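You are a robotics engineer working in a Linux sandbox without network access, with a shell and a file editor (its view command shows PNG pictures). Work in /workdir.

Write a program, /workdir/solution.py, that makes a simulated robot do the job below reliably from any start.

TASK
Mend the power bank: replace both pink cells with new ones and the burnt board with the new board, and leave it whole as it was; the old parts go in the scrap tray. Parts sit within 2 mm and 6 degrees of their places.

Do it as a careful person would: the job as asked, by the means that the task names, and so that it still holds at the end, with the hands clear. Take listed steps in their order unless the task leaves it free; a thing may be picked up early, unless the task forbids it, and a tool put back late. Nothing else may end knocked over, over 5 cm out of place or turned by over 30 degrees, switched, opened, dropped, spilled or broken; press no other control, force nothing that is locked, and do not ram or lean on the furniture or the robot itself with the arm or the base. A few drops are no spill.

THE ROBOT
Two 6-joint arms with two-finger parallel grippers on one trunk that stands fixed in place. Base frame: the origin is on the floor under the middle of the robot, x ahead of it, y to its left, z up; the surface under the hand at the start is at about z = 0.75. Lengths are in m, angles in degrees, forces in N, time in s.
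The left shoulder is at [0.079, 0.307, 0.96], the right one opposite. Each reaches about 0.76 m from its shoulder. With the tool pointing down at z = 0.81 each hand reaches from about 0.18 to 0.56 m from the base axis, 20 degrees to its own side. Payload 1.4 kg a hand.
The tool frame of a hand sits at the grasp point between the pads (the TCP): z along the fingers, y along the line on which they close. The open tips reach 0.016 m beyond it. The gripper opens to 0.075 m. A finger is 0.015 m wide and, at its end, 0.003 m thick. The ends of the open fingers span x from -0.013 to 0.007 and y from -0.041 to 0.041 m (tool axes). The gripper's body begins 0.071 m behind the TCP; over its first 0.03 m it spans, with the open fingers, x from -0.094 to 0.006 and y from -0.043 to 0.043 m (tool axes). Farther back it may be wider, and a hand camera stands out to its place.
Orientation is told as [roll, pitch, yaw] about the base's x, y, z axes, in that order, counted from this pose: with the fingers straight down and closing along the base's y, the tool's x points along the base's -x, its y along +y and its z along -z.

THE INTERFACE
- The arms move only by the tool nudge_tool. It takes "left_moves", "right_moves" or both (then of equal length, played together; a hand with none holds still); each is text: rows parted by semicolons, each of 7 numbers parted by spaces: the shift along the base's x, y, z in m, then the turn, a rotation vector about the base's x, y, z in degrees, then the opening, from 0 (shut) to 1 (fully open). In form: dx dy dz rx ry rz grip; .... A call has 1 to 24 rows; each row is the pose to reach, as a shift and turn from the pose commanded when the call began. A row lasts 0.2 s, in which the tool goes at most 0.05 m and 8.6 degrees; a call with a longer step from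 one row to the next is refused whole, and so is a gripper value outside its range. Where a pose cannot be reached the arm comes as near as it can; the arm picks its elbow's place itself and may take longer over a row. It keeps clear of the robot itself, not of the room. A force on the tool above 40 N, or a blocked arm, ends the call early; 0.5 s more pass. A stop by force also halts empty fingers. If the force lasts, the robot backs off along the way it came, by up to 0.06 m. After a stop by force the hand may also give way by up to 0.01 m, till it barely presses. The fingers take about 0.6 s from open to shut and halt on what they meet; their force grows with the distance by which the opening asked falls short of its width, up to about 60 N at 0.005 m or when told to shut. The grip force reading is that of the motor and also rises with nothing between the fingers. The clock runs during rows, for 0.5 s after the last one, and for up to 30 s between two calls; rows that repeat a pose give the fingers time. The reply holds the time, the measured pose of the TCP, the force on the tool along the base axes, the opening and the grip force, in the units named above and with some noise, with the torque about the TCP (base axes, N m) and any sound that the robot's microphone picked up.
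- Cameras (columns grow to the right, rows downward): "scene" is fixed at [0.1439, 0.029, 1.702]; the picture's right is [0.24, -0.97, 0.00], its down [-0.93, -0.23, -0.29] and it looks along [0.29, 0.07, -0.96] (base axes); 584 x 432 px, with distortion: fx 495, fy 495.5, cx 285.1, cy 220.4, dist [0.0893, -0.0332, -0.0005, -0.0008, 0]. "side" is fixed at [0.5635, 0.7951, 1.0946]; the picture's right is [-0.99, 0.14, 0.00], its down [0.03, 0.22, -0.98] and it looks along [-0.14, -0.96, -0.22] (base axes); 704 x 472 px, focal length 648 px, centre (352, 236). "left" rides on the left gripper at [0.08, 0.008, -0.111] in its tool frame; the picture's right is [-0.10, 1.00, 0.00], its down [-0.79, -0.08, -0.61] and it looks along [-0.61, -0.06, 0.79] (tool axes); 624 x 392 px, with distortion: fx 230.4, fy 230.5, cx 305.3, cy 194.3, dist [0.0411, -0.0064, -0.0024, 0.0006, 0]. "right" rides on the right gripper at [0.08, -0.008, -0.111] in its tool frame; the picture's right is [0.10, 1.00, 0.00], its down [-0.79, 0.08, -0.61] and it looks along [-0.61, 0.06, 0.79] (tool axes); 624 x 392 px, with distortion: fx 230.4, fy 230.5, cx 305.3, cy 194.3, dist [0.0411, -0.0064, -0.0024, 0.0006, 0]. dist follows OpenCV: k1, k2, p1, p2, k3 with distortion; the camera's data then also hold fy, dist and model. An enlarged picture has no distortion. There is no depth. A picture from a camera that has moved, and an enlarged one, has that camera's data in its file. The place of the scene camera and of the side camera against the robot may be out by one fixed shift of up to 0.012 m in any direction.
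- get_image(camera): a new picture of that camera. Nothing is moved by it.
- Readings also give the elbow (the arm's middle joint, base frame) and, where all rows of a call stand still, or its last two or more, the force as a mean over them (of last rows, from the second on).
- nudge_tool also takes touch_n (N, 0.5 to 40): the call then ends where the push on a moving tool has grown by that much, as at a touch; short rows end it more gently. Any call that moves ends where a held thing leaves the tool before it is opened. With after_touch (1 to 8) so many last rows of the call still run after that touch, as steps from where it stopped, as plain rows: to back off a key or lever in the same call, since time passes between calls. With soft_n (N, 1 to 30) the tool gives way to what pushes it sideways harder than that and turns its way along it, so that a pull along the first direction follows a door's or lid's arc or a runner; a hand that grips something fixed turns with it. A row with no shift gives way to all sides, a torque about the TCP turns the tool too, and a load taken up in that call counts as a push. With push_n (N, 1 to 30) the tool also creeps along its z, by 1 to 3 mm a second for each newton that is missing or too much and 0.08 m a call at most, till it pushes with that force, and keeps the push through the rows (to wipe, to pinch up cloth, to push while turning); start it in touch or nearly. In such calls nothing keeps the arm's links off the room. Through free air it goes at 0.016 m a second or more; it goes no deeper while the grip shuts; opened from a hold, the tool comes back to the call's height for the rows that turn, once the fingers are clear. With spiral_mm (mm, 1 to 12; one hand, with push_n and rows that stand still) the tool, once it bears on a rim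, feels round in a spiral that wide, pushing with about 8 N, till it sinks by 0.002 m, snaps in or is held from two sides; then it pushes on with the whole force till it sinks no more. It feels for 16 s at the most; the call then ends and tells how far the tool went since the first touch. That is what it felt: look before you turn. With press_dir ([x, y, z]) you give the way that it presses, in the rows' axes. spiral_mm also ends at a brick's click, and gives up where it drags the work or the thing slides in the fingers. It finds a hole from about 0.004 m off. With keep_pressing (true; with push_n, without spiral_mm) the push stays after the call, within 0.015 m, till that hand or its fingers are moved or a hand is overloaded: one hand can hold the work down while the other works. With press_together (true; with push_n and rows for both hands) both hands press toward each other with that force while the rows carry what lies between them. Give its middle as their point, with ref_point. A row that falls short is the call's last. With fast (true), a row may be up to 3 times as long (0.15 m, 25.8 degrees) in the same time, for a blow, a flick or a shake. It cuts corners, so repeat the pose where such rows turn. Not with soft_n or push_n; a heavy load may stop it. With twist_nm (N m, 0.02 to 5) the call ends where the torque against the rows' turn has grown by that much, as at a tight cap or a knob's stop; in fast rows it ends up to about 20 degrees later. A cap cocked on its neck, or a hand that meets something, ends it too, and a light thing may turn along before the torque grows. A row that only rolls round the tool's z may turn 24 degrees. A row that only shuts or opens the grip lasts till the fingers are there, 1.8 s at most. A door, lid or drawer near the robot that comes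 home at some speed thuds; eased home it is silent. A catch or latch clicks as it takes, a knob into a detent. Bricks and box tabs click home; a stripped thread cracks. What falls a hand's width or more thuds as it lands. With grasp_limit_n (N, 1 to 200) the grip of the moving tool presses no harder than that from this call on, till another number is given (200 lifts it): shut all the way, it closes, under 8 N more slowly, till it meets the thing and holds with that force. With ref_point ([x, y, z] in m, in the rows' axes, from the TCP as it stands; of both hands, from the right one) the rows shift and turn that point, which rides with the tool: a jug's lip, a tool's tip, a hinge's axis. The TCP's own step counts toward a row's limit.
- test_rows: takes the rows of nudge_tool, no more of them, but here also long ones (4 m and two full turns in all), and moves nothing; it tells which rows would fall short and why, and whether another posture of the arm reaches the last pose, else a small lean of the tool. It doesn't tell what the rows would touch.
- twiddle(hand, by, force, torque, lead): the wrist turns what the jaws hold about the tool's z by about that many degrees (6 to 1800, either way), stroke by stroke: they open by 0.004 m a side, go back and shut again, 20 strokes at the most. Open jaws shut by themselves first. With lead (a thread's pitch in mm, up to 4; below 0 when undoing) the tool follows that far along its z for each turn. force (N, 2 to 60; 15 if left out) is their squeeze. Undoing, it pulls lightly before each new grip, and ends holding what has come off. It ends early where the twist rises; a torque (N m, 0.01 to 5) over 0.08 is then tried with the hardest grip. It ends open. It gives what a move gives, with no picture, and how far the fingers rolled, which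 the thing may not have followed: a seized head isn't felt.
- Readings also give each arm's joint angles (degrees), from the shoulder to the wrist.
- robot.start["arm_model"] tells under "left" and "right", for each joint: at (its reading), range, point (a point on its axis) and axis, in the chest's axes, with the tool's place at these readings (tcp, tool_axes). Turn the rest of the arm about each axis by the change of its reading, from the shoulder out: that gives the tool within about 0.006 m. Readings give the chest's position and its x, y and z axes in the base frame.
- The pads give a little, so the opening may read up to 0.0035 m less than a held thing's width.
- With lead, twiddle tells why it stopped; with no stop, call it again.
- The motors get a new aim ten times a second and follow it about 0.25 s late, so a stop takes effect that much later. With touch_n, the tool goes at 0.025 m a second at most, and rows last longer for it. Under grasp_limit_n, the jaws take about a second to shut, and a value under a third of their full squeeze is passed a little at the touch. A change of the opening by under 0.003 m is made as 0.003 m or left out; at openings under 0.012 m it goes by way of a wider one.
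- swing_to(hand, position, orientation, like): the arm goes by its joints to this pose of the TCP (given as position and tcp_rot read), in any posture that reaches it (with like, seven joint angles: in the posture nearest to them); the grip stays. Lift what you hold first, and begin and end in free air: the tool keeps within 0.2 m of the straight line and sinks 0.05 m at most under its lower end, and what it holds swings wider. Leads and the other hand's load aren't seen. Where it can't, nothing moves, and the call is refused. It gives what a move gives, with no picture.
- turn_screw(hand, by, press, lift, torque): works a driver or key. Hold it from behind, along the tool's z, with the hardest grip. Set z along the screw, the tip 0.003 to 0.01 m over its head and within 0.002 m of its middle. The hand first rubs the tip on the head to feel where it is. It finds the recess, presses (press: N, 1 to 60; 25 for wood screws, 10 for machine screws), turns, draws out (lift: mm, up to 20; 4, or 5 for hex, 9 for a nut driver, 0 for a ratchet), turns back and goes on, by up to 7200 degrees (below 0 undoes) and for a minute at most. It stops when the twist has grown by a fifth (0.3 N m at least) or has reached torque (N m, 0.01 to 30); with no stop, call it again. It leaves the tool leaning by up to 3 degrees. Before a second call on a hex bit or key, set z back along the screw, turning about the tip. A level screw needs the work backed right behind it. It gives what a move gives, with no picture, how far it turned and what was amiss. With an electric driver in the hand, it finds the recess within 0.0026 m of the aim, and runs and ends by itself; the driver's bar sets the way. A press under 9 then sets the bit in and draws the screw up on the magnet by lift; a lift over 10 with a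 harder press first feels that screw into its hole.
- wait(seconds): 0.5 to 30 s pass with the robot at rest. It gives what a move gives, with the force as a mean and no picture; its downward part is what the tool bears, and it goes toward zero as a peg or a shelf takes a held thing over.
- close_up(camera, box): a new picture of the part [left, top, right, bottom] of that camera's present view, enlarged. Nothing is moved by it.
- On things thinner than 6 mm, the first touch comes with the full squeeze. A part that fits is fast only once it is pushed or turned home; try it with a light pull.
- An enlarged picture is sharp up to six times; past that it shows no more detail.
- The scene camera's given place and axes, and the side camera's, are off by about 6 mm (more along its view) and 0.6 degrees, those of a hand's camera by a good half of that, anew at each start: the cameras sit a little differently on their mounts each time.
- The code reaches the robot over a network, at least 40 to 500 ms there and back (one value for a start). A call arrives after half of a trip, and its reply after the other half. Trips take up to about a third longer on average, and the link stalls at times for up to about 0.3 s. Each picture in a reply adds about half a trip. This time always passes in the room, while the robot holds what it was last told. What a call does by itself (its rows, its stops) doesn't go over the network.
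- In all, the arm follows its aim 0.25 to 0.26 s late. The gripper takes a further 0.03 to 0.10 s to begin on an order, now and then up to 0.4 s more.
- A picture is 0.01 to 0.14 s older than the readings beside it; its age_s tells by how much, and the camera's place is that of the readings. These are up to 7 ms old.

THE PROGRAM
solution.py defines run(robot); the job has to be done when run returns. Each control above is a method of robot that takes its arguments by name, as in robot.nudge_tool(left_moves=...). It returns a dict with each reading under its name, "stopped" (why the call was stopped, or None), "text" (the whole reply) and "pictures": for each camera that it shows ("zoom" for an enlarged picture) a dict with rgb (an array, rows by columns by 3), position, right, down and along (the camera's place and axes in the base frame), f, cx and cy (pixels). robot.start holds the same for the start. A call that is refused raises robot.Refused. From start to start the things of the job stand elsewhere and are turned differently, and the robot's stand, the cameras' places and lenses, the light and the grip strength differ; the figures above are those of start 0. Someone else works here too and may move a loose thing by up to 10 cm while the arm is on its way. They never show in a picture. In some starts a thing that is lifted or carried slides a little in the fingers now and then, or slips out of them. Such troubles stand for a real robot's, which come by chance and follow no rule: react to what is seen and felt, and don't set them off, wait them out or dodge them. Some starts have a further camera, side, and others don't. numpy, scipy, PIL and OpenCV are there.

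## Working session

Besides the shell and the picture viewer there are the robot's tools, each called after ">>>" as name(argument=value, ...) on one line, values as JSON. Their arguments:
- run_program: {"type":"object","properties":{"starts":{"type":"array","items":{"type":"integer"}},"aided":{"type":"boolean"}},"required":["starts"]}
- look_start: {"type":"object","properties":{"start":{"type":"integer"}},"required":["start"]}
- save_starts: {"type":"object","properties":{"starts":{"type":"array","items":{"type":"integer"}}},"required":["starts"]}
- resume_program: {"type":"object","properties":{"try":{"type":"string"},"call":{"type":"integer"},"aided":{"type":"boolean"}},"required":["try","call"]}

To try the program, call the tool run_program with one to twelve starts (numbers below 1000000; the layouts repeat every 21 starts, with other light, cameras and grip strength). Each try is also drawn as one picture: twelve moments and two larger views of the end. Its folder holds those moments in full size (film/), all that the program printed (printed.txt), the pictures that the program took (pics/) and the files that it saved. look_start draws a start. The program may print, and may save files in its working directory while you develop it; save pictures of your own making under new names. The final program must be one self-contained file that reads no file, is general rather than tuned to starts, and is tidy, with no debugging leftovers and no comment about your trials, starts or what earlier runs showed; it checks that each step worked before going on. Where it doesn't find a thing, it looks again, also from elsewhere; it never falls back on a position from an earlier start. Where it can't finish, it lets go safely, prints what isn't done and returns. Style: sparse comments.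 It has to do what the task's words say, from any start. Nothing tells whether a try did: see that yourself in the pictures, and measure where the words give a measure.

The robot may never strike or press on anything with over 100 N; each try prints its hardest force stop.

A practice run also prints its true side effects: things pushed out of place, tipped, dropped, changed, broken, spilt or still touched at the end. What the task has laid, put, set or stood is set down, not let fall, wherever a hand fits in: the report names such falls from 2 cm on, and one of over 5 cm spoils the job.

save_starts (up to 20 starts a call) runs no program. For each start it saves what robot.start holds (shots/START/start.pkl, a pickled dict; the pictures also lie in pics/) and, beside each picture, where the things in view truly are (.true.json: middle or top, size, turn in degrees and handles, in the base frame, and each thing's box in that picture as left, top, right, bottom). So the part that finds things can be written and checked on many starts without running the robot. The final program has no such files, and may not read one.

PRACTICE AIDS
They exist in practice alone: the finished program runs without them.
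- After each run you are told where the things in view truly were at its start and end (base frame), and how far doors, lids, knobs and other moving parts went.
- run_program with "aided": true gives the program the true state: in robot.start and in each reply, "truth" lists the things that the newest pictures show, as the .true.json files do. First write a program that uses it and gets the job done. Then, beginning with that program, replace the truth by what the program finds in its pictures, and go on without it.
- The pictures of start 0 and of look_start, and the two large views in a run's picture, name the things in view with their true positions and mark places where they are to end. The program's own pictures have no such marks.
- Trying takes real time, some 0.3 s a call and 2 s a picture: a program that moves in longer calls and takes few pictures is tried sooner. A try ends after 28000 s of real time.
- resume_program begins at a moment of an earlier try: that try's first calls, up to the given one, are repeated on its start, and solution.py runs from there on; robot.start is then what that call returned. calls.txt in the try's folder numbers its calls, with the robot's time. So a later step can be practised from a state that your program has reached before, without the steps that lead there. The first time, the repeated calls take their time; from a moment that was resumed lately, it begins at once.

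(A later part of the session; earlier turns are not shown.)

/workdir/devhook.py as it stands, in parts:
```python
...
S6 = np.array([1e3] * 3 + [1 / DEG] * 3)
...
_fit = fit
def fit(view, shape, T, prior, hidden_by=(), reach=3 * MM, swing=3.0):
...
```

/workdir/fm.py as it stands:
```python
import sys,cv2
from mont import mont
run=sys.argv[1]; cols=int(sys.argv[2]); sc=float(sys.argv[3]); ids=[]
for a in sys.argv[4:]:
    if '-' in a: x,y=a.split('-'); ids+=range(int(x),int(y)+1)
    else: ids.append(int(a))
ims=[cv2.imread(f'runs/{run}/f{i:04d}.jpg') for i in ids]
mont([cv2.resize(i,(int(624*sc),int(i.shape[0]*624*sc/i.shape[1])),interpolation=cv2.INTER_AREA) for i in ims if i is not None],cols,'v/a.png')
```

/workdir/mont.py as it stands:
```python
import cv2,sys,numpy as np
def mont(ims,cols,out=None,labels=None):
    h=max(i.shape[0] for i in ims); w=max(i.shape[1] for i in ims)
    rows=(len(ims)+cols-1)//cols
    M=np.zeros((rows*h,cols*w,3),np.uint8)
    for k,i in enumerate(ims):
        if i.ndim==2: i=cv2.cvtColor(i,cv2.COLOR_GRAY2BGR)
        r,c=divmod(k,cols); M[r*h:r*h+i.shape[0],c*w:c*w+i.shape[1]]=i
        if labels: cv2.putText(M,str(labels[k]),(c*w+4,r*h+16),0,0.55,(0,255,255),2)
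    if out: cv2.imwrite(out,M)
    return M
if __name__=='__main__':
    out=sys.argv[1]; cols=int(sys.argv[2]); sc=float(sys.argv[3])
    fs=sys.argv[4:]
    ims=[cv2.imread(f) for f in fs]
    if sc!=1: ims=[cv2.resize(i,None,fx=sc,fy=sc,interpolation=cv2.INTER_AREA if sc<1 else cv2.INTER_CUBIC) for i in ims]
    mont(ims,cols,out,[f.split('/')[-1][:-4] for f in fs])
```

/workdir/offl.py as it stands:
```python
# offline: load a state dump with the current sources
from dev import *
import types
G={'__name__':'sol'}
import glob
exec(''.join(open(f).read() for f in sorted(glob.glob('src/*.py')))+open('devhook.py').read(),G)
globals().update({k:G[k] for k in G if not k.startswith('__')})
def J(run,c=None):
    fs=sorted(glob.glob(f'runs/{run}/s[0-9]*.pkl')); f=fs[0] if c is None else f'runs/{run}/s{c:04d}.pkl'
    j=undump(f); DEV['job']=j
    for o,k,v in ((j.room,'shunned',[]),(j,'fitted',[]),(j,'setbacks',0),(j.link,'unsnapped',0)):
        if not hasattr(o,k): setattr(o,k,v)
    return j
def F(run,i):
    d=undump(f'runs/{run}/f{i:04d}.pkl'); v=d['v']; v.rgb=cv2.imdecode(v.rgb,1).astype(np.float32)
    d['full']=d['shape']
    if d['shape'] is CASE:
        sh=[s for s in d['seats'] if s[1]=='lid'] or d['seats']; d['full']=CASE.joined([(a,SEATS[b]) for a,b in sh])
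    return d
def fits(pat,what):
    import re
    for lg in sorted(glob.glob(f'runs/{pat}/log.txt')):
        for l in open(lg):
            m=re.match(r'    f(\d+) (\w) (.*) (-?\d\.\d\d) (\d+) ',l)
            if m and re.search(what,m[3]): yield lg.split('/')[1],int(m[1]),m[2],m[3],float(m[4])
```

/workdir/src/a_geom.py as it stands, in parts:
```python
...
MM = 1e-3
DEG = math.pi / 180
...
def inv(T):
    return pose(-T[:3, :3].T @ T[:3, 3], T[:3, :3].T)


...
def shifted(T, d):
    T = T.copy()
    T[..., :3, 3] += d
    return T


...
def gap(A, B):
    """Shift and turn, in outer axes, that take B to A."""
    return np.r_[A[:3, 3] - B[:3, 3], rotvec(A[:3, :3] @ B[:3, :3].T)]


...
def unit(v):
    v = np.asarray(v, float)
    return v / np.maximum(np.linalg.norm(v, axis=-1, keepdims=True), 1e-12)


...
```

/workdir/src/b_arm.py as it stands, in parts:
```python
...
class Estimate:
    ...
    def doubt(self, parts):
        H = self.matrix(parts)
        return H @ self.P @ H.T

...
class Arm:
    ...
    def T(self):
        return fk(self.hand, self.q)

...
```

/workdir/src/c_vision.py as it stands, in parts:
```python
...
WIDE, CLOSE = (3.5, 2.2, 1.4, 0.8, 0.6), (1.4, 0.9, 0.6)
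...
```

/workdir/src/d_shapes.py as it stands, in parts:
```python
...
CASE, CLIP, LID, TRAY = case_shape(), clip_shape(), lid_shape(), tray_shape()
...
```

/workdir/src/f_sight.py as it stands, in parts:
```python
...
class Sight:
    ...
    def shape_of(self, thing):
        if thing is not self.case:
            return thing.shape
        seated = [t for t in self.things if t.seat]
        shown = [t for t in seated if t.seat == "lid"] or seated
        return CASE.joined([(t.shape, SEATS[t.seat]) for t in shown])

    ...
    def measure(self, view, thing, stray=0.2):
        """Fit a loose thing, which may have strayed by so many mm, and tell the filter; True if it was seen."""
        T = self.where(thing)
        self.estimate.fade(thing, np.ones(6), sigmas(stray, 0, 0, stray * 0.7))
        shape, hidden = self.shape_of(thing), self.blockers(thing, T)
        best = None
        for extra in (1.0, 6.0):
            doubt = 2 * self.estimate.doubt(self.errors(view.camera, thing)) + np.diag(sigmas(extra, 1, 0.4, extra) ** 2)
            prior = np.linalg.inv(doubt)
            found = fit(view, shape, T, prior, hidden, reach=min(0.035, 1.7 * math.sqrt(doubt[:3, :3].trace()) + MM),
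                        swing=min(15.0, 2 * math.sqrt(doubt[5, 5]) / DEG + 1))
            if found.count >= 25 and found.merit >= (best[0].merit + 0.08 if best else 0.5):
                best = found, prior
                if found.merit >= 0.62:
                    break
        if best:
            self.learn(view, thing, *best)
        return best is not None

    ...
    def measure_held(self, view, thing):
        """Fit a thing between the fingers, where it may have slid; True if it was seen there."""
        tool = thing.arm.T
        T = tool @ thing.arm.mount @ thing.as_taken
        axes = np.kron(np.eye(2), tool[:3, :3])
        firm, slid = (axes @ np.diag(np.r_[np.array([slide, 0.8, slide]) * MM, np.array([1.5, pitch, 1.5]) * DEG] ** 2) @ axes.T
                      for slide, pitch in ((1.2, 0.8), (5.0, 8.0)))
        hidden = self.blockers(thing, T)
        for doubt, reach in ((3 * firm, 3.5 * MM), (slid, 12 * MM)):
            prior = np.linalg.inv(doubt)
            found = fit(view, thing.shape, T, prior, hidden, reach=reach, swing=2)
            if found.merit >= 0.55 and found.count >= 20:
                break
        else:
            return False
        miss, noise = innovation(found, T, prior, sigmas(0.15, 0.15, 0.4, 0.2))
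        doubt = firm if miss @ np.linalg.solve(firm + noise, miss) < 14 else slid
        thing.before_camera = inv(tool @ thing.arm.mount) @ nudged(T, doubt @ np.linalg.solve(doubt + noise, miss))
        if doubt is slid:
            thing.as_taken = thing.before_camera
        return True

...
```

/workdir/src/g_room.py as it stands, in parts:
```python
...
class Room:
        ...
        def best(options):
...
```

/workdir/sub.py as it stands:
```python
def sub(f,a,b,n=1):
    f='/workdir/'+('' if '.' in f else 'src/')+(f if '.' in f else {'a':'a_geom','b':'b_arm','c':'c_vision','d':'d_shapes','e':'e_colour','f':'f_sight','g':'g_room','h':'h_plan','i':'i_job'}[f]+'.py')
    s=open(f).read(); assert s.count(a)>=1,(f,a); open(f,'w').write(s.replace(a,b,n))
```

```bash
cd /workdir; cat src/b_arm.py; cat sub.py; cat devhook.py
```

```text
# ---------------------------------------------------------------- the arms

DOWN = np.diag([-1.0, 1.0, -1.0, 1.0])
WRIST = np.array([-0.044, 0.0, -0.1663])
UPPER, FORE, NECK, BEND = 0.264, 0.2522, 0.074, 13.77
LIMITS = np.array([[-148, 173], [-88, 118], [2, 175], [-88, 88], [2, 178], [-118, 118]], float)
STIFFNESS = np.array([80, 80, 80, 10, 10, 10.0]) * DEG
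FRICTION = np.array([0.14, 0.30, 0.15, 0.13, 0.22, 0.2])
OPEN, TIP, MOST_OVERSHOOT = 75.0, 16.0, 0.12
PARK = np.array([-12.0, -20, 88, 84, 90, 0])


def root(hand):
    return np.array([0.06, 0.3 * SIDE[hand], 0.96])


def ik(hand, T):
    """Joint angles for tool poses; out of reach, the arm comes out straight."""
    side = SIDE[hand]
    x, y, z = np.moveaxis(T[..., :3, 3] + T[..., :3, :3] @ WRIST - root(hand), -1, 0)
    heading = np.arctan2(y, x) / DEG
    M = turn(2, -heading) @ T @ DOWN
    pitch, roll = np.arctan2(M[..., 0, 2], M[..., 2, 2]), np.arctan2(M[..., 1, 0], M[..., 1, 1])
    lean = -np.arcsin(np.clip(M[..., 1, 2], -1, 1))
    r, z = np.hypot(x, y) - 0.02 + NECK * np.sin(pitch), z + NECK * np.cos(pitch)
    d = np.hypot(r, z)
    e = np.arccos(np.clip((d * d - UPPER ** 2 - FORE ** 2) / (2 * UPPER * FORE), -1, 1))
    shoulder = 90 - (np.arctan2(z, r) + np.arctan2(FORE * np.sin(e), UPPER + FORE * np.cos(e))) / DEG
    elbow = BEND + e / DEG
    return np.stack([-side * heading, shoulder, elbow, 180 + pitch / DEG - shoulder - elbow,
                     90 + side * lean / DEG, side * roll / DEG], -1)


def links(hand, q):
    """Tool pose, the joints' places and the joints' axes."""
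    side = SIDE[hand]
    q = np.moveaxis(np.asarray(q, float), -1, 0)
    A = turn(2, -side * q[0])
    ahead, across, up = (A[..., :3, i] for i in range(3))
    pitch = q[1] + q[2] + q[3]
    places = [root(hand) + 0 * up]
    for length, rise in ((0.02, 0 * pitch), (UPPER, 90 - q[1]), (FORE, 90 + BEND - q[1] - q[2]), (NECK, 90 - pitch)):
        places.append(places[-1] + length * (ahead * np.cos(rise * DEG)[..., None] + up * np.sin(rise * DEG)[..., None]))
    B = A @ turn(1, pitch - 180)
    T = B @ turn(0, side * (q[4] - 90)) @ turn(2, side * q[5]) @ DOWN
    T[..., :3, 3] = places[-1] - T[..., :3, :3] @ WRIST
    axes = [-side * up, across, across, across, side * B[..., :3, 0], -side * T[..., :3, 2]]
    return T, np.stack(places + places[-1:], -2), np.stack(axes, -2)


def fk(hand, q):
    return links(hand, q)[0]


def jacobian(hand, q):
    T, places, axes = links(hand, q)
    return np.vstack([np.cross(axes, T[:3, 3] - places).T, axes.T])


def bend(hand, q, force):
    """How far the soft joints must be aimed beyond q for the tool to press with a force."""
    T, places, axes = links(hand, q)
    return np.cross(axes, T[..., None, :3, 3] - places) @ force / STIFFNESS


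def overshoot(hand, q, aim):
    return np.linalg.norm(fk(hand, aim)[..., :3, 3] - fk(hand, q)[..., :3, 3], axis=-1)


def posture_cost(q):
    """Grows as joints near their limits or the elbow nears straight."""
    room = np.minimum(q - LIMITS[:, 0] - (0, 0, 30, 0, 0, 0), LIMITS[:, 1] - q + (0, 0, 0, 8, 0, 0))
    return (4 * np.maximum(0, 1.5 - room / 12) ** 2 + 5 * np.maximum(0, 6 - room) + 8 * np.maximum(0, q - LIMITS[:, 1])).sum(-1)


def between(A, B, t):
    return nudged(A, t * gap(B, A))


class Estimate:
    """One Kalman filter for the arms' errors, the cameras' mounts and the places of things."""

    def __init__(self):
        self.P = np.zeros((0, 0))
        self.value, self.slot = {}, {}

    def set(self, key, value, sigma):
        if key not in self.slot:
            self.slot[key] = slice(len(self.P), len(self.P) + 6)
            self.P = np.pad(self.P, (0, 6))
        self.value[key] = value
        self.fade(key, np.zeros(6), sigma)

    def fade(self, key, keep, sigma):
        s = self.slot[key]
        self.P[s] *= keep[:, None]
        self.P[:, s] *= keep
        self.P[s, s] += np.diag(np.square(sigma))

    def matrix(self, parts):
        H = np.zeros((6, len(self.P)))
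        for key, block in parts.items():
            H[:, self.slot[key]] = block
        return H

    def doubt(self, parts):
        H = self.matrix(parts)
        return H @ self.P @ H.T

    def update(self, parts, miss, noise):
        H = self.matrix(parts)
        K = self.P @ H.T @ np.linalg.inv(H @ self.P @ H.T + noise)
        step = K @ miss
        keep = np.eye(len(self.P)) - K @ H
        self.P = keep @ self.P @ keep.T + K @ noise @ K.T
        for key, s in self.slot.items():
            v = self.value[key]
            self.value[key] = nudged(v, step[s]) if v.ndim == 2 else v + step[s]


def sigmas(shift, height, tilt, yaw):
    return np.array([shift * MM, shift * MM, height * MM, tilt * DEG, tilt * DEG, yaw * DEG])


def lever(r):
    """Takes a small motion to the same motion about a point r further on."""
    A = np.eye(6)
    A[:3, 3:] = np.cross(r, np.eye(3))
    return A


class Link:
    """The robot, its latest readings, and how many more catches were heard to open than to close."""

    def __init__(self, robot):
        self.robot = robot
        self.now = dict(robot.start)
        self.unsnapped = 0

    def call(self, name, **arguments):
        try:
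            reply = getattr(self.robot, name)(**arguments)
        except self.robot.Refused as refusal:
            raise Trouble("%s was refused: %s" % (name, refusal))
        self.now.update(reply)
        heard = " ".join(line for line in reply.get("text", "").splitlines() if line.startswith("heard"))
        self.unsnapped += heard.count("pop") - heard.count("snap")
        return reply


class Arm:
    PLAY = np.array([0.14, 0.08, 0.08, 0.12, 0.12, 0.12])
    PLAY_SPAN = np.array([0.3, 4, 4, 4, 2, 2])

    def __init__(self, link, estimate, hand):
        self.link, self.estimate, self.hand = link, estimate, hand
        self.opening, self.load = OPEN, None
        self.aim, self.lag, self.adrift = self.joints, np.zeros(6), True
        estimate.set((hand, "zero"), np.zeros(6), [1.2, 1.2, 1.2, 2.5, 1.5, 2.0])
        estimate.set((hand, "play"), np.zeros(6), self.PLAY)
        estimate.set((hand, "mount"), np.eye(4), sigmas(4, 4, 0.4, 0.4))

    @property
    def reading(self):
        now = self.link.now
        R = Rotation.from_euler("xyz", now[self.hand + "_tcp_rot"], degrees=True).as_matrix()
        return pose(now[self.hand + "_position"], R) @ DOWN

    @property
    def joints(self):
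        return ik(self.hand, self.reading)

    @property
    def error(self):
        return self.estimate.value[self.hand, "zero"] + self.estimate.value[self.hand, "play"]

    @property
    def q(self):
        return self.joints + self.error

    @property
    def T(self):
        return fk(self.hand, self.q)

    @property
    def mount(self):
        return self.estimate.value[self.hand, "mount"]

    @property
    def width(self):
        return self.link.now[self.hand + "_gripper_width"] / MM

    @property
    def force(self):
        """The force that the soft joints put on what the tool touches."""
        J = jacobian(self.hand, self.joints)[:3]
        torque = (self.aim - self.joints) * STIFFNESS
        w = 1 / (FRICTION * STIFFNESS)
        return np.linalg.lstsq((J * w).T, torque * w, rcond=None)[0]

    def joints_for(self, T):
        return ik(self.hand, T) - self.error

    def above(self, T, height):
        """The pose so many mm over T, drawn towards the shoulder if the arm would be too straight."""
        T = shifted(T, UP * height * MM)
        back = unit((root(self.hand) - T[:3, 3]) * (1, 1, 0))
        for _ in range(int((height - 4) / 4)):
            if self.joints_for(T)[2] < 39:
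                T = shifted(T, back * MM)
        return T

    def rest(self):
        self.link.call("wait", seconds=0.5)

    def settle(self):
        """Make the commanded pose known again by aiming at the pose that is read."""
        now = self.link.now
        self.aim, self.adrift = self.joints, True
        with contextlib.suppress(Trouble):
            self.link.call("swing_to", hand=self.hand, position=list(now[self.hand + "_position"]),
                           orientation=list(now[self.hand + "_tcp_rot"]), like=list(now[self.hand + "_joint angles"]))
            self.adrift = False

    def play(self, aims):
        """Run through joint aims, one row each."""
        before, stopped = self.joints, None
        for i in range(0, len(aims), 18):
            start = fk(self.hand, self.aim)
            rows = [np.r_[gap(fk(self.hand, q), start) / np.repeat([1, DEG], 3), self.opening / OPEN]
                    for q in aims[i:i + 18]]
            text = "; ".join(" ".join("%.6f" % v for v in row) for row in rows)
            reply = self.link.call("nudge_tool", **{self.hand + "_moves": text})
            self.aim = aims[i:i + 18][-1]
            stopped = reply["stopped"] or ("out of reach" if "out of reach" in reply["text"] else None)
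            if stopped:
                self.settle()
                break
        keep = np.exp(-np.abs(self.joints - before) / self.PLAY_SPAN)
        self.estimate.value[self.hand, "play"] *= keep
        self.estimate.fade((self.hand, "play"), keep, self.PLAY * np.sqrt(1 - keep ** 2))
        if self.load and self.opening == 0 and self.width < self.load.width - 5:
            raise Trouble("the %s slipped from the fingers" % self.load.name)
        if stopped:
            raise Trouble("the %s arm was stopped: %s" % (self.hand, stopped))

    def glide(self, corners, step=0.03, least=3):
        """Move the aim through joint-space corners, easing in and out."""
        knots = [self.aim]
        for corner in corners:
            knots += list(np.linspace(knots[-1], np.clip(corner, *LIMITS.T), 9)[1:])
        poses = [fk(self.hand, q) for q in knots]
        moves = np.array([gap(b, a) for a, b in zip(poses, poses[1:])])
        turns = np.maximum(np.linalg.norm(moves[:, 3:], axis=1) / DEG, np.abs(np.diff(knots, axis=0)).max(1))
        rows = np.maximum(np.linalg.norm(moves[:, :3], axis=1) / step, turns / min(6.5, step / 0.0035))
        way = np.r_[0, np.cumsum(rows + 1e-9)]
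        count = max(least, math.ceil(way[-1]) + 2)
        speed = np.minimum(np.minimum(np.arange(1, count + 1), np.arange(count, 0, -1)), 3)
        stops = np.cumsum(speed) / speed.sum() * way[-1]
        self.play(list(np.array([np.interp(stops, way, column) for column in np.array(knots).T]).T))

    def move(self, T, step=0.012):
        """Take the tool along a straight line to T, leading the joints by their friction."""
        start = self.T
        if posture_cost(self.joints_for(T)) > 70:
            raise Trouble("a pose is out of reach")
        count = 1 + int(norm(gap(T, start)[:3]) / 0.01)
        path = [self.joints_for(between(start, T, (i + 1) / count)) for i in range(count)]
        self.lag = np.clip((path[-1] - self.joints) / 0.5, -1, 1) * FRICTION
        self.glide([q + self.lag for q in path], step)

    def creep(self, T, gain=0.6):
        """A short step to T that makes up for how the joints have been trailing their aim."""
        self.lag += gain * (self.aim - self.joints - self.lag)
        self.glide([self.joints_for(T) + self.lag], 0.004, 2)

    def press(self, newtons):
        """Bear down on what the tool touches."""
        q = self.joints
        lead = bend(self.hand, q, -newtons * UP)
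        self.glide([q + lead * min(1, MOST_OVERSHOOT / overshoot(self.hand, q, q + lead))], 0.012)

    def relax(self):
        self.press(2)
        self.glide([self.joints], 0.02)

    def grip(self, opening):
        self.opening = min(OPEN, max(0.0, opening))
        self.play([self.aim] * 3)
def sub(f,a,b,n=1):
    f='/workdir/'+('' if '.' in f else 'src/')+(f if '.' in f else {'a':'a_geom','b':'b_arm','c':'c_vision','d':'d_shapes','e':'e_colour','f':'f_sight','g':'g_room','h':'h_plan','i':'i_job'}[f]+'.py')
    s=open(f).read(); assert s.count(a)>=1,(f,a); open(f,'w').write(s.replace(a,b,n))


# ======== DEV ONLY
import pickle, os, time, sys, io, traceback
np.set_printoptions(precision=1, suppress=True, linewidth=170)
S6 = np.array([1e3] * 3 + [1 / DEG] * 3)
DEV = {"n": 0, "calls": 0, "pics": 0, "log": None, "t0": time.time()}
def L(*a):
    if DEV["log"] is None: DEV["log"] = open("log.txt", "w", 1)
    DEV["log"].write(" ".join(" ".join(str(x).split()) if isinstance(x, np.ndarray) else str(x) for x in a) + "\n")
def dev_draw(view, shape, T, hid):
    im = (255 * (np.clip(view.rgb[:, :, ::-1], 0, 255) / 255) ** .65).astype(np.uint8).copy()
    rows = shape.outline(view, T, hid)
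    if len(rows):
        n, found, clear = find_edges(view, T, rows, 2.5)
        u = view.project(apply(T, rows[:, :3])); miss = np.abs((n * (found - u)).sum(1))
        for a, m, c in zip(u, miss, clear):
            cv2.circle(im, tuple(int(v) for v in np.round(a * 8)), 8, (0, 255, 0) if m < 1.3 and c > .3 else (255, 0, 255), -1, cv2.LINE_AA, 3)
    return im
class Pick(pickle.Pickler):
    def persistent_id(self, o):
        if o is DEV.get("robot"): return "robot"
        if isinstance(o, type) and globals().get(o.__name__) is o and o.__module__ == __name__: return o.__name__
        if isinstance(o, Shape):
            for k, v in globals().items():
                if v is o: return k
class Unpick(pickle.Unpickler):
    def persistent_load(self, k): return DEV.get("robot") if k == "robot" else globals()[k]
def dump(o, f):
    with open(f, "wb") as h: Pick(h).dump(o)
def undump(f): return Unpick(open(f, "rb")).load()
_fit = fit
def fit(view, shape, T, prior, hidden_by=(), reach=3 * MM, swing=3.0):
    r = _fit(view, shape, T, prior, hidden_by, reach, swing)
    if not DEV.get("robot"): return r
    DEV["n"] += 1
    fr = sys._getframe(1)
    if fr.f_code.co_name.startswith("<"): fr = fr.f_back
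    th = fr.f_locals.get("thing"); name = fr.f_code.co_name.replace("measure_", "").replace("measure", "m") + ":" + (th.name if th else "")
    im = dev_draw(view, shape, r.T, hidden_by)
    cv2.putText(im, "%d %s %.2f" % (DEV["n"], name, r.merit), (3, 14), 0, .5, (0, 255, 255))
    cv2.imwrite("f%04d.jpg" % DEV["n"], im, [1, 80])
    L("    f%d" % DEV["n"], view.camera[0], name, "%.2f" % r.merit, r.count, (gap(r.T, T) * S6).round(1))
    if DEV.get("keep"):
        v = copy.copy(view); v.smooth = {}; v.rgb = cv2.imencode(".png", view.rgb.astype(np.uint8))[1]
        dump(dict(name=name, v=v, T0=T, T=r.T, prior=prior, reach=reach, swing=swing, h=list(hidden_by), shape=th and th.shape,
                  seats=[(t.shape, t.seat) for t in DEV["job"].sight.things if t.seat]), "f%04d.pkl" % DEV["n"])
    return r
_call = Link.call
def call(self, name, **a):
    r = _call(self, name, **a); DEV["calls"] += 1; DEV["pics"] += name in ("close_up", "get_image")
    if r.get("truth"): DEV["truth"] = r["truth"]
    known = ("stops so far", "clock", "left_", "right_", "chest", "left joints", "right joints")
    extra = [l for l in r.get("text", "").splitlines() if not l.startswith(known)] if name not in ("close_up", "get_image") else []
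    if name == "wait": L("    wait")
    if extra or r.get("stopped"): L("  >> c%d" % DEV["calls"], name, r.get("stopped") or "", *[e[:150] for e in extra if not e.startswith("stopped")])
    return r
Link.call = call
def true(name): return [t for t in DEV.get("truth") or [] if t["name"] == name]
NAMES = {"power bank": "power bank case", "lid": "white power bank lid", "cell clip": "yellow cell clip", "new cell": "new green cell", "scrap tray": "red scrap tray"}
def true_of(th):
    p = DEV["job"].sight.where(th)[:3, 3]; ts = true(NAMES.get(th.name, th.name))
    return min(ts, key=lambda t: norm(p - t["centre"])) if ts else None
def true_off(th, seat):
    c, t = true_of(DEV["job"].case), true_of(th)
    if not (c and t): return ""
    mid = (th.shape.low + th.shape.high) / 2 * (0, 0, 1)
    return "TRUE %s yaw %d tilt %d" % (((apply(inv(flat(*c["centre"][:2], TABLE, c["yaw"])), t["centre"]) - apply(SEATS[seat], mid)) * 1e3).round(0), wrap(t["yaw"] - c["yaw"]), t["tilt"])
def say(x):
    if isinstance(x, Thing): return x.name
    if isinstance(x, Arm): return x.hand
    if isinstance(x, Leg): return "[%s cost %.1f %s tilt %.0f roll %.0f %s %s %.0f]" % (x.arm.hand, x.cost, "AB"[int(x.grasp[0, 0] > 0)], np.degrees(np.arcsin(x.grasp[0, 2] * np.sign(x.grasp[0, 0]))), np.degrees(np.arctan2(x.roll[2, 1], x.roll[1, 1])), "last" if x.last else "mat", (x.target[:2, 3] * 1e3).round(), yaw_of(x.target))
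    if isinstance(x, np.ndarray) and x.shape == (4, 4): return "%s %.0f" % ((x[:2, 3] * 1e3).round(), yaw_of(x))
    return x if isinstance(x, str) else ""
def logged(cls, name):
    f = getattr(cls, name)
    def g(self, *a, **k):
        if DEV.get("robot") and name != "carry": L("%s c%d" % (name.upper(), DEV["calls"]), *map(say, a))
        try: return f(self, *a, **k)
        except Trouble as e:
            if not getattr(e, "told", 0): L("  !! c%d" % DEV["calls"], e); e.told = 1
            raise
    setattr(cls, name, g)
for n in ("carry", "find", "pick_up", "pull_out", "hold_case", "set_down", "put_in", "recover", "push_again", "lay_aside"):
    if hasattr(Job, n): logged(Job, n)
def load_off(arm):
    s = DEV["job"].sight; th = arm.load
    if not th: return ""
    seat = min(SEATS, key=lambda k: norm(gap(s.where(s.case) @ SEATS[k], s.where(th))[:3]) + (th.kind not in k))
    g = gap(inv(s.where(s.case)) @ s.where(th), SEATS[seat]) * S6
    return g if norm(g[:3]) < 30 else "z %.1f" % ((s.where(th)[2, 3] - TABLE) * 1e3)
_press = Arm.press
def press(self, n):
    z = self.T; a = load_off(self); _press(self, n)
    if n > 2: L("  press %.0f" % n, a, "->", load_off(self) if self.load and self.load.kind != "case" else gap(self.T, z) * S6, "over %.0f" % (overshoot(self.hand, self.joints, self.aim) * 1e3))
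Arm.press = press
_grip = Arm.grip
def grip(self, o): _grip(self, o); L("  grip %.0f -> %.1f" % (o, self.width))
Arm.grip = grip
_descend = Job.descend
def descend(self, arm, goal, *a, **k):
    r = _descend(self, arm, goal, *a, **k); G = goal(); e = gap(arm.T, G) * S6; R = turn(2, yaw_of(G @ DOWN))[:3, :3]
    L("  down", np.r_[e[:3] @ R, e[3:] @ R], "q", arm.joints.round(0), "F", arm.force); return r
Job.descend = descend
_way = Room.way
def way(self, arm, end):
    p = _way(self, arm, end)
    if DEV.get("robot"): L("  way", arm.hand, "cost %.1f" % self.crowding(*balls(arm.hand, p, arm.opening)).max(), "top %.0f" % ((fk(arm.hand, p)[:, 2, 3].max() - TABLE) * 1e3))
    return p
Room.way = way
_put = Job.put_in
def put_in(self, part, seat):
    try: _put(self, part, seat)
    finally: L("  ", true_off(part, seat))
Job.put_in = put_in
_step = Job.step
def save_state(job, f):
    job.link.now.pop("pictures", None); job.link.now.pop("truth", None)
    for v in job.sight.lenses.values(): v.rgb = None; v.smooth = {}
    job.__dict__.pop("survey", None); dump(job, f)
def step(self):
    save_state(self, "s%04d.pkl" % DEV["calls"])
    if DEV.get("until") and DEV["until"](self): return False
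    return _step(self)
Job.step = step
def report(job):
    for th in job.sight.things:
        if not th.lost:
            t = true_of(th); T = job.sight.where(th)
            L("AT", th.name, th.seat or "", (T[:3, 3] * 1e3).round(), round(yaw_of(T)), *(("err", (T[:2, 3] - t["centre"][:2]) * 1e3, round(wrap(yaw_of(T) - t["yaw"]))) if t else ()))
    L("BOTTLE", None if job.room.bottle is None else job.room.bottle * 1e3)
    print("troubles", open("log.txt").read().count("!!"), "calls", DEV["calls"], "pics", DEV["pics"], "real %.0f cpu %.0f" % (time.time() - DEV["t0"], time.process_time()))
def run(robot):
    DEV["robot"] = robot; DEV["truth"] = robot.start.get("truth")
    try:
        if DEV.get("resume"):
            job = DEV["job"] = undump(DEV["resume"]); job.link.now.update(robot.start); DEV["calls"] = int(DEV["resume"][-8:-4]); job.survey = lambda: None; DEV.get("exp", Job.mend)(job)
        else:
            job = DEV["job"] = Job(robot); job.mend()
    except Exception:
        L(traceback.format_exc()); print(traceback.format_exc()[-400:])
    report(job)
```

```bash
cd /workdir; sed -n '/^def fit/,$p' src/c_vision.py; sed -n '/^class Estimate/,$p' src/a_geom.py
```

```text
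def fit(view, shape, T, prior, hidden_by=(), reach=3 * MM, swing=3.0):
    """The pose near T at which a shape best matches the edges in the picture."""
    def best(start, reach, swing, rounds):
        starts = search(view, shape, start, hidden_by, reach, swing, 4)
        return max((refine(view, shape, S, T, prior, hidden_by, rounds) for S in starts), key=lambda f: f.merit)

    if reach <= 4 * MM:
        return best(T, reach, swing, CLOSE)
    rough = best(T, reach, swing, WIDE)
    return max(rough, best(rough.T, 3 * MM, min(swing, 3.0), CLOSE), key=lambda f: f.merit)
```

```bash
cd /workdir; sed -n '/^def search/,/^def fit/p' src/c_vision.py; sed -n '/^def refine/,/^def fit/p' src/c_vision.py | head -5; cat lg sm ctx
```

```text
def search(view, shape, T, hidden_by, reach, swing, count):
    """The few level shifts and turns of the shape at which its outline matches best."""
    rows = shape.outline(view, T, hidden_by)
    if len(rows) < 8:
        return [T]
    rows = rows[np.linspace(0, len(rows) - 1, min(len(rows), 170)).astype(int)]
    centre = apply(T, rows[:, :3]).mean(0)
    u, _, n = edge_normals(view, T, rows)
    J = pixel_motion(view, T, rows)
    pivot = lever(T[:3, 3] - centre)
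    scale = view.f[0] / norm(centre - view.eye)
    step = max(1.2 / scale, 0.45 * MM, reach / 10)
    arm = max(np.linalg.norm(apply(T, rows[:, :3]) - centre, axis=1).max(), 0.01)
    shifts = np.arange(-round(reach / step), round(reach / step) + 1) * step
    half = min(9, round(swing * DEG * arm / step / 1.3))
    turns = np.linspace(-swing, swing, 2 * half + 1) * DEG if half else np.zeros(1)
    grid = np.array([(x, y, 0, 0, 0, a) for x in shifts for y in shifts for a in turns]) @ pivot.T
    at = u[:, None] + (J @ grid.T).transpose(0, 2, 1)
    width = round(max(1.2, 0.7 * step * scale), 1)
    _, c = contrast(view.sample(at - width * n[:, None], width * 0.7),
                    view.sample(at + width * n[:, None], width * 0.7), rows)
    score = (np.abs(rows[:, 12]) @ (c / (np.abs(c) + 0.25))).reshape(len(shifts), len(shifts), -1)
    peaks = np.flatnonzero(score == ndimage.maximum_filter(score, 3))
    return [nudged(T, grid[i]) for i in peaks[np.argsort(-score.ravel()[peaks])[:count]]]


def find_edges(view, T, rows, reach):
    """For each outline point: its normal, the pixel where the edge is, and how clear it is."""
    u, along, n = edge_normals(view, T, rows)
    s = np.arange(-reach - 2, reach + 2.1, 0.5)
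    t = np.linspace(-2, 2, 5)
    at = u[:, None, None] + s[None, :, None, None] * n[:, None, None] + t[None, None, :, None] * along[:, None, None]
    profile = view.sample(at, 0.7).mean(2)
    step, c = contrast(profile[:, :-4], profile[:, 4:], rows)
    s = s[2:-2]
    peak = np.zeros_like(step, bool)
    peak[:, 1:-1] = (step[:, 1:-1] >= step[:, :-2]) & (step[:, 1:-1] > step[:, 2:]) & (step[:, 1:-1] > 0)
    merit = np.where(peak, np.sqrt(np.abs(c)) * np.exp(-0.5 * (s / reach) ** 2), 0)
    k = np.clip(merit.argmax(1), 1, len(s) - 2)
    i = np.arange(len(rows))
    a, b, d = step[i, k - 1], step[i, k], step[i, k + 1]
    offset = s[k] + 0.5 * np.clip((a - d) / np.minimum(2 * (a - 2 * b + d), -1e-6), -0.5, 0.5)
    clear = np.where(merit[i, k] > 0, np.clip((c[i, k] - 0.025) / 0.12, 0, 1), 0)
    return n, u + offset[:, None] * n, clear


class Fit:
    def __init__(self, T, info=None, share=0.0, count=0, merit=-1.0):
        self.T, self.share, self.count, self.merit = T, share, count, merit
        self.info = np.zeros((6, 6)) if info is None else info


def spread(shift, height, tilt, yaw):
    """Information matrix of a pose known within these mm and degrees."""
    return np.diag(sigmas(shift, height, tilt, yaw) ** -2)


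def refine(view, shape, T, anchor, prior, hidden_by, rounds):
    """Draw the outline onto the nearest edges, looking for them within so many mm in each round."""
    scale = view.f[0] * MM / norm(T[:3, 3] - view.eye)
    for i, reach in enumerate(rounds):
        if i < 2:
            rows = shape.outline(view, T, hidden_by)
        if len(rows) < 8:
            return Fit(T)
        width = max(2.5, round(reach * scale))
        n, found, clear = find_edges(view, T, rows, width)
        J = np.einsum("ni,nij->nj", n, pixel_motion(view, T, rows))
        weight = np.abs(rows[:, 12])
        miss = (n * (found - view.project(apply(T, rows[:, :3])))).sum(1)
        step, pull = np.zeros(6), prior @ gap(anchor, T)
        for tolerance in width * np.array([0.9, 0.6, 0.45, 0.4]):
            w = clear * weight / (0.8 + 0.1 * width) ** 2 / (1 + ((miss - J @ step) / tolerance) ** 2) ** 2
            info = (J * w[:, None]).T @ J
            step = np.linalg.solve(info + prior, J.T @ (w * miss) + pull)
        T, miss = nudged(T, step), np.abs(miss - J @ step) / max(1.3, 0.4 * scale)
    good = (miss < 1) & (clear > 0.3)
    merit = (weight * clear / (1 + miss ** 4)).sum() / (weight.sum() + 10)
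    return Fit(T, info, float(weight[good].sum() / weight.sum()), int(good.sum()), float(merit))


def fit(view, shape, T, prior, hidden_by=(), reach=3 * MM, swing=3.0):
def refine(view, shape, T, anchor, prior, hidden_by, rounds):
    """Draw the outline onto the nearest edges, looking for them within so many mm in each round."""
    scale = view.f[0] * MM / norm(T[:3, 3] - view.eye)
    for i, reach in enumerate(rounds):
        if i < 2:
#!/bin/sh
# lg run [from] [n] : log without fits
grep -v "^    f[0-9]\|^    wait" runs/$1/log.txt | tail -n +${2:-1} | head -${3:-40} | cut -c1-190
#!/bin/sh
# sm runprefix : troubles per run
for d in $(ls -d runs/$1_start* | sort -t t -k3 -n); do echo "== $d: $(grep -c '^P[IU][CL]' $d/log.txt) picks, $(grep -c 'TRUE' $d/log.txt) puts"; grep -n '!!\|Traceback\|Error\|^FIND\|^PUSH_AG\|^LAY' $d/log.txt | head -${2:-8} | cut -c1-130; done
#!/bin/sh
# ctx run [before] [after]: lines round each trouble
grep -v "^    wait" runs/$1/log.txt | grep -B${2:-8} -A${3:-0} '!!' | cut -c1-140
```

```bash
cd /workdir; cat > e1.py <<'EOF'
from sub import sub
sub('c','''def fit(view, shape, T, prior, hidden_by=(), reach=3 * MM, swing=3.0):
    """The pose near T at which a shape best matches the edges in the picture."""
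''','''def fit(view, shape, T, prior, hidden_by=(), reach=3 * MM, swing=3.0, depth=0.0):
    """The pose near T at which a shape best matches the edges in the picture."""
''')
sub('c','''    rough = best(T, reach, swing, WIDE)
''','''    nearer = unit(view.eye - T[:3, 3]) * depth
    rough = max((best(shifted(T, k * nearer), reach, swing, WIDE) for k in ((0, 1, -1) if depth > 5 * MM else (0,))),
                key=lambda f: f.merit)
''')
sub('f','''                        swing=min(15.0, 2 * math.sqrt(doubt[5, 5]) / DEG + 1))
''','''                        swing=min(15.0, 2 * math.sqrt(doubt[5, 5]) / DEG + 1), depth=min(0.015, math.sqrt(doubt[2, 2])))
''')
sub('f','found = fit(view, thing.shape, T, prior, hidden, reach=reach, swing=2)','found = fit(view, self.shape_of(thing), T, prior, hidden, reach=reach, swing=swing)')
sub('f','for doubt, reach in ((3 * firm, 3.5 * MM), (slid, 12 * MM)):','for doubt, reach, swing in ((3 * firm, 3.5 * MM, 2), (slid, 12 * MM, 2)):')
sub('devhook.py','''def fit(view, shape, T, prior, hidden_by=(), reach=3 * MM, swing=3.0):
    r = _fit(view, shape, T, prior, hidden_by, reach, swing)''','''def fit(view, shape, T, prior, hidden_by=(), reach=3 * MM, swing=3.0, depth=0.0):
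    r = _fit(view, shape, T, prior, hidden_by, reach, swing, depth)''')
EOF
python3 e1.py; cat t11.py; ls runs/042_start5/*.pkl | head -3; ls runs/042_start5/f0059*; grep -n -B3 -A6 "f59 " runs/042_start5/log.txt | cut -c1-150
```

```text
from offl import *
d=F('042_start5',59); v=d['v']; print(d['reach'],d['swing'],np.sqrt(np.diag(np.linalg.inv(d['prior'])))*S6)
for reach in (d['reach'],.02,.025,.035):
    f=fit(v,TRAY,d['T0'],d['prior'],d['h'],reach,d['swing']); print(reach,f.merit,gap(f.T,d['T0'])*S6)
for dz in (-10,10,20):
    f=fit(v,TRAY,shifted(d['T0'],UP*dz*MM),d['prior'],d['h'],.025,d['swing']); print(dz,f.merit,gap(f.T,d['T0'])*S6)
runs/042_start5/f0001.pkl
runs/042_start5/f0002.pkl
runs/042_start5/f0003.pkl
runs/042_start5/f0059.jpg
runs/042_start5/f0059.pkl
120-    wait
121-    f57 r held:pink cell 0.45 35 [ 0.8 0.1 1. -0.4 0.7 0.5]
122-    f58 r held:pink cell 0.46 43 [-0.6 -0.3 1.4 -0.2 1.4 0.4]
123:    f59 r m:scrap tray 0.54 75 [-0.3 15. -1.3 3.9 -2.7 0.8]
124-    f60 r m:scrap tray 0.55 76 [-0.3 15. -1.3 3.9 -2.7 0.8]
125-    f61 r held:pink cell 0.54 41 [ 2.6 0.7 0.6 -0.9 1.7 0.8]
126-    f62 r held:pink cell 0.55 43 [ 2.6 0.6 0.7 -0.9 1.9 0.8]
127-    f63 r m:scrap tray 0.53 70 [ 1. 2.5 0.2 0.9 -0.6 0.2]
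128-    f64 r m:scrap tray 0.54 71 [ 7.7 -11.4 0.9 -1.2 -2.2 -1.3]
129-  down [ 2.3 2.3 14. 0.5 -0.9 0. ] q [48. 48. 84. 23. 97. 19.] F [ 2.5 2. -7.2]
```

```bash
cd /workdir; ./lg 042_start8 1 70; grep -n "^    f" runs/042_start8/log.txt | head -75 | tail -55 | cut -c1-110
```

```text
PICK_UP c29 power bank [right cost 0.8 B tilt -25 roll 0 last [400. -95.] -100]
  way right cost 0.0 top 367
  down [-0.3 0.1 0. -0. 0.3 0.2] q [ 34. 19. 137. -4. 88. -1.] F [ 0.8 0.8 -2.8]
  grip 0 -> 57.1
SET_DOWN c50 power bank [400. -95.] -100 
  way right cost 0.0 top 57
  down [ 7.1 -5.9 13. -1.1 -1.8 0.6] q [ 20. 29. 119. 17. 67. -58.] F [ 1.3 0.7 -8.5]
  !! c55 something is in the way of the power bank
RECOVER c55
SET_DOWN c58 power bank [400. -95.] -100 
  way right cost 0.0 top 67
  down [ 7.3 -6.1 12.4 -1.4 -1.9 0.3] q [ 20. 29. 119. 16. 67. -57.] F [ 0.6 0.3 -7.1]
  press 4 [ 0. 0. -9.8 0. 0. 0. ] -> [ 0.5 0.1 1.1 0.1 -0.1 0.1] over 16
  grip 67 -> 67.2
PICK_UP c69 power bank [right cost 1.5 B tilt -35 roll 0 last [400. -95.] -90]
  way right cost 0.0 top 92
  down [ 0.3 1.1 -1.1 0.3 0.1 0.1] q [ 17. 28. 126. 7. 58. -58.] F [ 0.2 0.2 -0.6]
  grip 0 -> 57.3
SET_DOWN c88 power bank [400. -95.] -90 
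  way right cost 0.0 top 56
  down [ 4.3 -5.2 13.2 -1.1 -1.4 0.1] q [ 15. 32. 117. 20. 54. -73.] F [ 1.2 1.8 -7. ]
  press 4 [ 0. 0. -9.8 0. 0. 0. ] -> [-0. 0.1 0.8 0. -0.1 0.1] over 16
  grip 67 -> 67.2
  !! c99 the power bank is not to be seen
RECOVER c99
FIND c99 power bank
  way right cost 0.0 top 377
PICK_UP c108 power bank [left cost 2.8 A tilt -30 roll 0 last [400. -95.] -90]
  way left cost 0.0 top 362
  down [ 0.8 0.2 0.7 0.1 -0.5 0. ] q [ 48. 67. 51. 43. 69. -40.] F [-0.2 0.3 0.6]
  grip 0 -> 57.1
SET_DOWN c130 power bank [400. -95.] -90 
  way left cost 0.0 top 50
  down [-0.3 0.3 0.2 0. 0.1 0.1] q [ 50. 63. 58. 38. 70. -36.] F [ 0.4 -1. -0.7]
  press 4 [ 0. 0. -9.8 0. 0. 0. ] -> [ 1. 1.4 -0.5 0.2 -0.3 0.3] over 24
  grip 67 -> 67.2
PULL_OUT c143 lid [left cost 2.8 A tilt -25 roll 0 mat [520. -20.] -45]
HOLD_CASE c143 right [57.  0.] -90 
  way left cost 0.0 top 376
  way right cost 0.0 top 365
  down [-0.8 2.5 0.3 1.7 0.2 -0.1] q [ 4. 41. 110. 25. 41. 3.] F [ 0.3 0.3 -2. ]
  press 18  -> [ 0.1 -1.7 -4.1 -0.8 -0.1 0.2] over 59
  way left cost 0.0 top 367
  down [ 0.1 -0.2 0.8 0.1 -0.1 -0. ] q [ 46. 52. 76. 37. 73. -41.] F [ 0. -0.5 -1.3]
  grip 0 -> 57.1
  >> c177 nudge_tool  heard: pop
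  way right cost 0.0 top 374
SET_DOWN c183 lid [520. -20.] -45 
  way left cost 0.0 top 82
  down [ 0.3 0.7 -0.5 0.2 0.1 0.2] q [ 35. 62. 58. 38. 85. -10.] F [ 0.9 -0.9 -2.7]
  press 4 z -0.5 -> z -1.3 over 22
  grip 67 -> 67.2
PULL_OUT c196 cell clip [left cost 3.1 A tilt -30 roll 0 mat [460. -80.] 0]
HOLD_CASE c196 right [57.  0.] -90 
  way left cost 0.0 top 377
  way right cost 0.0 top 361
  down [-0.1 1. -0.6 1. 0.1 0.1] q [ 4. 40. 111. 25. 42. 2.] F [ 0.5 1.3 -2.3]
  press 18  -> [-0.1 -0.9 -4.2 -0.7 -0.5 0.2] over 59
  way left cost 0.0 top 367
  down [ 1.2 0.9 0.7 0.1 -0.2 0.3] q [ 45. 50. 79. 31. 69. -40.] F [ 0.1 -0.5 -1.1]
  grip 0 -> 50.2
  >> c230 nudge_tool  heard: pop
  way right cost 0.0 top 374
SET_DOWN c237 cell clip [460. -80.] 0 
  way left cost 0.0 top 84
  down [ 1.2 -0.7 -0.3 -0.2 -0.4 0.1] q [ 48. 61. 62. 39. 111. 43.] F [ 1.3 -0.6 -3.4]
  press 4 z -0.2 -> z -0.9 over 22
  grip 60 -> 60.3
PULL_OUT c252 pink cell [left cost 12.5 A tilt -30 roll 0 mat [ 360. -220.] -75]
HOLD_CASE c252 right [57.  0.] -90 
26:    f21 r see_fingers: 0.88 135 [-0.5 0.9 0. 0. 0. 0.1]
27:    f22 r m:power bank 0.86 229 [-19.4 10.5 17.3 1.5 -2.4 0.1]
28:    f23 r m:power bank 0.84 210 [-0.8 1.3 0.3 0.3 -0.1 -0.1]
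29:    f24 r m:power bank 0.79 182 [ 0.4 1.1 -0.8 -0.1 0.1 -0. ]
30:    f25 r m:power bank 0.81 186 [ 0.2 -0.3 -0.7 -0. 0.1 -0.1]
31:    f26 r m:power bank 0.80 201 [-1.2 0.1 -0.3 0.2 -0.2 -0. ]
34:    f27 r held:power bank 0.28 74 [-4.5 0.5 0.7 1. 1.3 2.5]
35:    f28 r held:power bank 0.26 73 [-3.2 -0.1 -0.9 0.6 2.3 0.8]
46:    f29 r m:power bank 0.42 117 [ 5.8 9.1 5.5 -3.6 -1.5 -1.8]
47:    f30 r m:power bank 0.78 202 [ 2.1 1.4 17. 1.8 -2.4 -0.8]
51:    f31 r m:power bank 0.77 198 [ 1.6 -2.3 0.5 -0.3 -0.6 -0.2]
52:    f32 r m:power bank 0.69 147 [-0.3 0.8 -0.5 -0.2 -0.1 -0. ]
53:    f33 r m:power bank 0.78 195 [-1.1 1.2 -0.1 -0. -0.1 0.1]
54:    f34 r m:power bank 0.81 197 [-0.4 0.4 -0.1 -0.1 -0.3 0. ]
57:    f35 r held:power bank 0.28 68 [-1. -2.5 0.8 0.2 -0.4 -0.5]
58:    f36 r held:power bank 0.34 69 [ 2.5 -19.7 3.2 -1.5 -0.9 -4.4]
64:    f37 r m:power bank 0.37 95 [ 4. 12.6 1. -0.7 -1.6 -0.4]
65:    f38 r m:power bank 0.39 112 [-6.5 20.5 1. -0.5 -1.7 0.9]
69:    f39 r spot:power bank 0.23 59 [-7.3 -3.2 -5.2 -1.9 -1.4 3.8]
70:    f40 r spot:power bank 0.18 71 [-11.8 -7.5 -1.8 -2.3 -2.8 0.6]
71:    f41 r spot:power bank 0.23 77 [-3.4 4.3 -2.9 -1.2 -3.8 -0.8]
72:    f42 r spot:power bank 0.37 105 [ 3. -9.8 0.4 -1.2 -1.6 1.5]
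73:    f43 r spot:power bank 0.42 101 [ -3.8 -34.8 14.4 -3.5 -3. -0.7]
74:    f44 r spot:power bank 0.33 109 [-1.2 29.4 -8.6 2.7 -3.1 -0.3]
75:    f45 r spot:power bank 0.44 146 [ 11. -21. 15.3 -2.3 -3. -0.4]
76:    f46 r spot:power bank 0.19 49 [ 8.2 8.2 -4.9 4.5 -2.2 -20.9]
77:    f47 r spot:power bank 0.15 47 [ 9.7 -2.7 5. 0.8 -5. -19.8]
78:    f48 r spot:power bank 0.17 62 [ 9.7 -5.8 1.6 0.6 -0.8 -18.2]
79:    f49 r spot:power bank 0.21 52 [ 13.7 10.5 -0.5 0.1 -2.5 -18.9]
80:    f50 r spot:power bank 0.33 76 [-6.1 23.4 -3.5 1.9 -1.5 -9.6]
81:    f51 r spot:power bank 0.13 38 [-10. 6. 0.5 -2.5 -1.1 -12.5]
82:    f52 r spot:power bank 0.14 47 [-0. 0.2 3.8 -1.1 1.5 -5.6]
84:    f53 s spot:power bank 0.62 128 [-0.8 2.2 1.3 -0.4 -0.6 0.7]
85:    f54 s spot:power bank 0.30 120 [-1.2 1.3 -2.1 -0.1 -0.1 0.4]
86:    f55 s spot:power bank 0.39 126 [-1.7 -8.7 -2.6 0.4 1.1 0.8]
87:    f56 s spot:power bank 0.80 201 [ 0.2 6.4 9.8 0.8 -0.2 0.6]
90:    f57 l see_fingers: 0.86 126 [ 0.3 0.4 -0.4 -0.1 0.1 0. ]
91:    f58 l m:power bank 0.90 133 [-18.2 14.8 1.5 1. 2.5 -2.3]
93:    f59 l m:power bank 0.84 150 [-0.8 -1. -1. 0.4 0.6 -0.3]
94:    f60 l m:power bank 0.90 179 [-0.4 -1.2 -0.5 0.4 0.2 -0.2]
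95:    f61 l m:power bank 0.93 187 [-0.3 -0.8 -0.5 0.3 0.3 -0.1]
96:    f62 l m:power bank 0.90 193 [-0.5 -1. -0.3 0.3 0.2 -0.1]
99:    f63 l held:power bank 0.16 71 [-0.2 -0.9 2. 1.9 0.2 0.8]
100:    f64 l held:power bank 0.12 60 [-1.6 0.4 6.9 6.5 -1.1 2.6]
106:    f65 l m:power bank 0.80 134 [-0.4 -0.8 0.3 0.3 0.4 0.4]
112:    f66 r m:power bank 0.84 270 [-18. -3.9 12.2 1.1 -2.6 1.6]
113:    f67 r m:power bank 0.83 259 [ 1.5 -1.7 0.9 0. -1. -0.2]
117:    f68 l m:power bank 0.89 174 [18.2 3.3 -1.8 0.5 0.4 -1.6]
118:    f69 l m:power bank 0.85 253 [ 1.6 0.8 -0.4 -0.2 0.5 0.3]
119:    f70 l m:power bank 0.86 253 [-0. -0.3 -0.9 -0. 0.4 0.1]
120:    f71 l m:power bank 0.82 236 [ 0.1 -0.5 -0.7 0. 0.3 0. ]
121:    f72 l m:power bank 0.84 255 [-0.4 -0.4 -0.6 0. 0.2 -0. ]
126:    f73 l held:lid 0.89 171 [ 0.5 -1.5 0.5 0.2 0.1 -0.2]
132:    f74 l m:lid 0.95 200 [ 0.4 0.6 -1.9 0.7 0.7 0.1]
137:    f75 r m:power bank 0.84 395 [-20.7 -2.6 2.5 -0.1 -0.7 0.9]
```

```bash
cd /workdir; python3 fm.py 042_start8 3 0.6 26 29 30 31 36 38; grep -n "^    f" runs/042_start8/log.txt | head -20 | cut -c1-110; python3 - <<'EOF'
from offl import *
d=F('042_start5',59); v=d['v']
for dep in (0,.008,.012):
    f=fit(v,TRAY,d['T0'],d['prior'],d['h'],d['reach'],d['swing'],dep); print(dep,f.merit,gap(f.T,d['T0'])*S6)
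print(np.sqrt(np.diag(np.linalg.inv(d['prior'])))*S6)
EOF
```

```text
1:    f1 l see_fingers: 0.89 135 [-0.8 0.6 0.1 -0.1 0.1 -0. ]
2:    f2 r see_fingers: 0.90 133 [ 2.3 3.1 -0. -0.1 0. 0.1]
3:    f3 l see_fingers: 0.90 84 [ 1.2 -0.3 -1. 0. -0.2 -0. ]
5:    f4 r see_fingers: 0.60 65 [-0.6 -0.6 -0. -0.2 -0. -0.2]
6:    f5 s spot:power bank 0.91 297 [ 0.9 6.6 11.8 0.2 -0.4 5.7]
7:    f6 s spot:power bank 0.56 174 [13. 14.9 10.8 2.2 -3.7 6.7]
8:    f7 s spot:power bank 0.78 249 [-0.6 8.8 11.7 0.3 -0.6 5.7]
9:    f8 s spot:scrap tray 0.87 138 [-1.1 2. -2.6 3.1 0.1 -2.2]
10:    f9 s spot:scrap tray 0.87 138 [-1.1 2. -2.6 3.1 0.1 -2.2]
11:    f10 s spot:scrap tray 0.87 138 [-1.1 2. -2.6 3.1 0.1 -2.2]
12:    f11 s spot:new cell 0.89 104 [-0.8 0.4 4.7 -1.5 -3. -0.1]
13:    f12 s spot:new cell 0.70 82 [-0.8 1.9 11.3 0.4 0.9 -0.5]
14:    f13 s spot:new cell 0.70 82 [ 7.2 -2.1 11.3 0.4 1. -0.5]
15:    f14 s spot:new cell 0.85 99 [-1.1 -0.6 2.3 -0.2 -0.6 4.9]
16:    f15 s spot:new cell 0.68 82 [ 1. 1.5 13.1 -1.3 -2.5 5.3]
17:    f16 s spot:new cell 0.69 82 [-9.1 6. 15.3 9.9 -7.3 5.4]
18:    f17 s spot:new board 0.75 142 [ 0.5 4.8 19.6 -1.4 -0.7 0.1]
19:    f18 s spot:new board 0.14 17 [ 0.6 -0.9 2.4 1. 0.6 -5.1]
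20:    f19 s spot:new board 0.53 67 [ 0.4 4.6 18.2 -11.7 -0.5 1.1]
22:    f20 r m:scrap tray 0.66 75 [18.4 31.7 -6.4 0.5 0.1 0.1]
0 0.5392403386805219 [-0.3 15.  -1.3  3.9 -2.7  0.8]
0.008 0.5417037193406947 [ 0.2 23.7 -8.8  3.3 -3.6  0.3]
0.012 0.8443672816643006 [-1.1  3.1 10.2  2.4 -3.8 -0.1]
[7.9 7.2 5.7 1.8 1.8 3.4]
```

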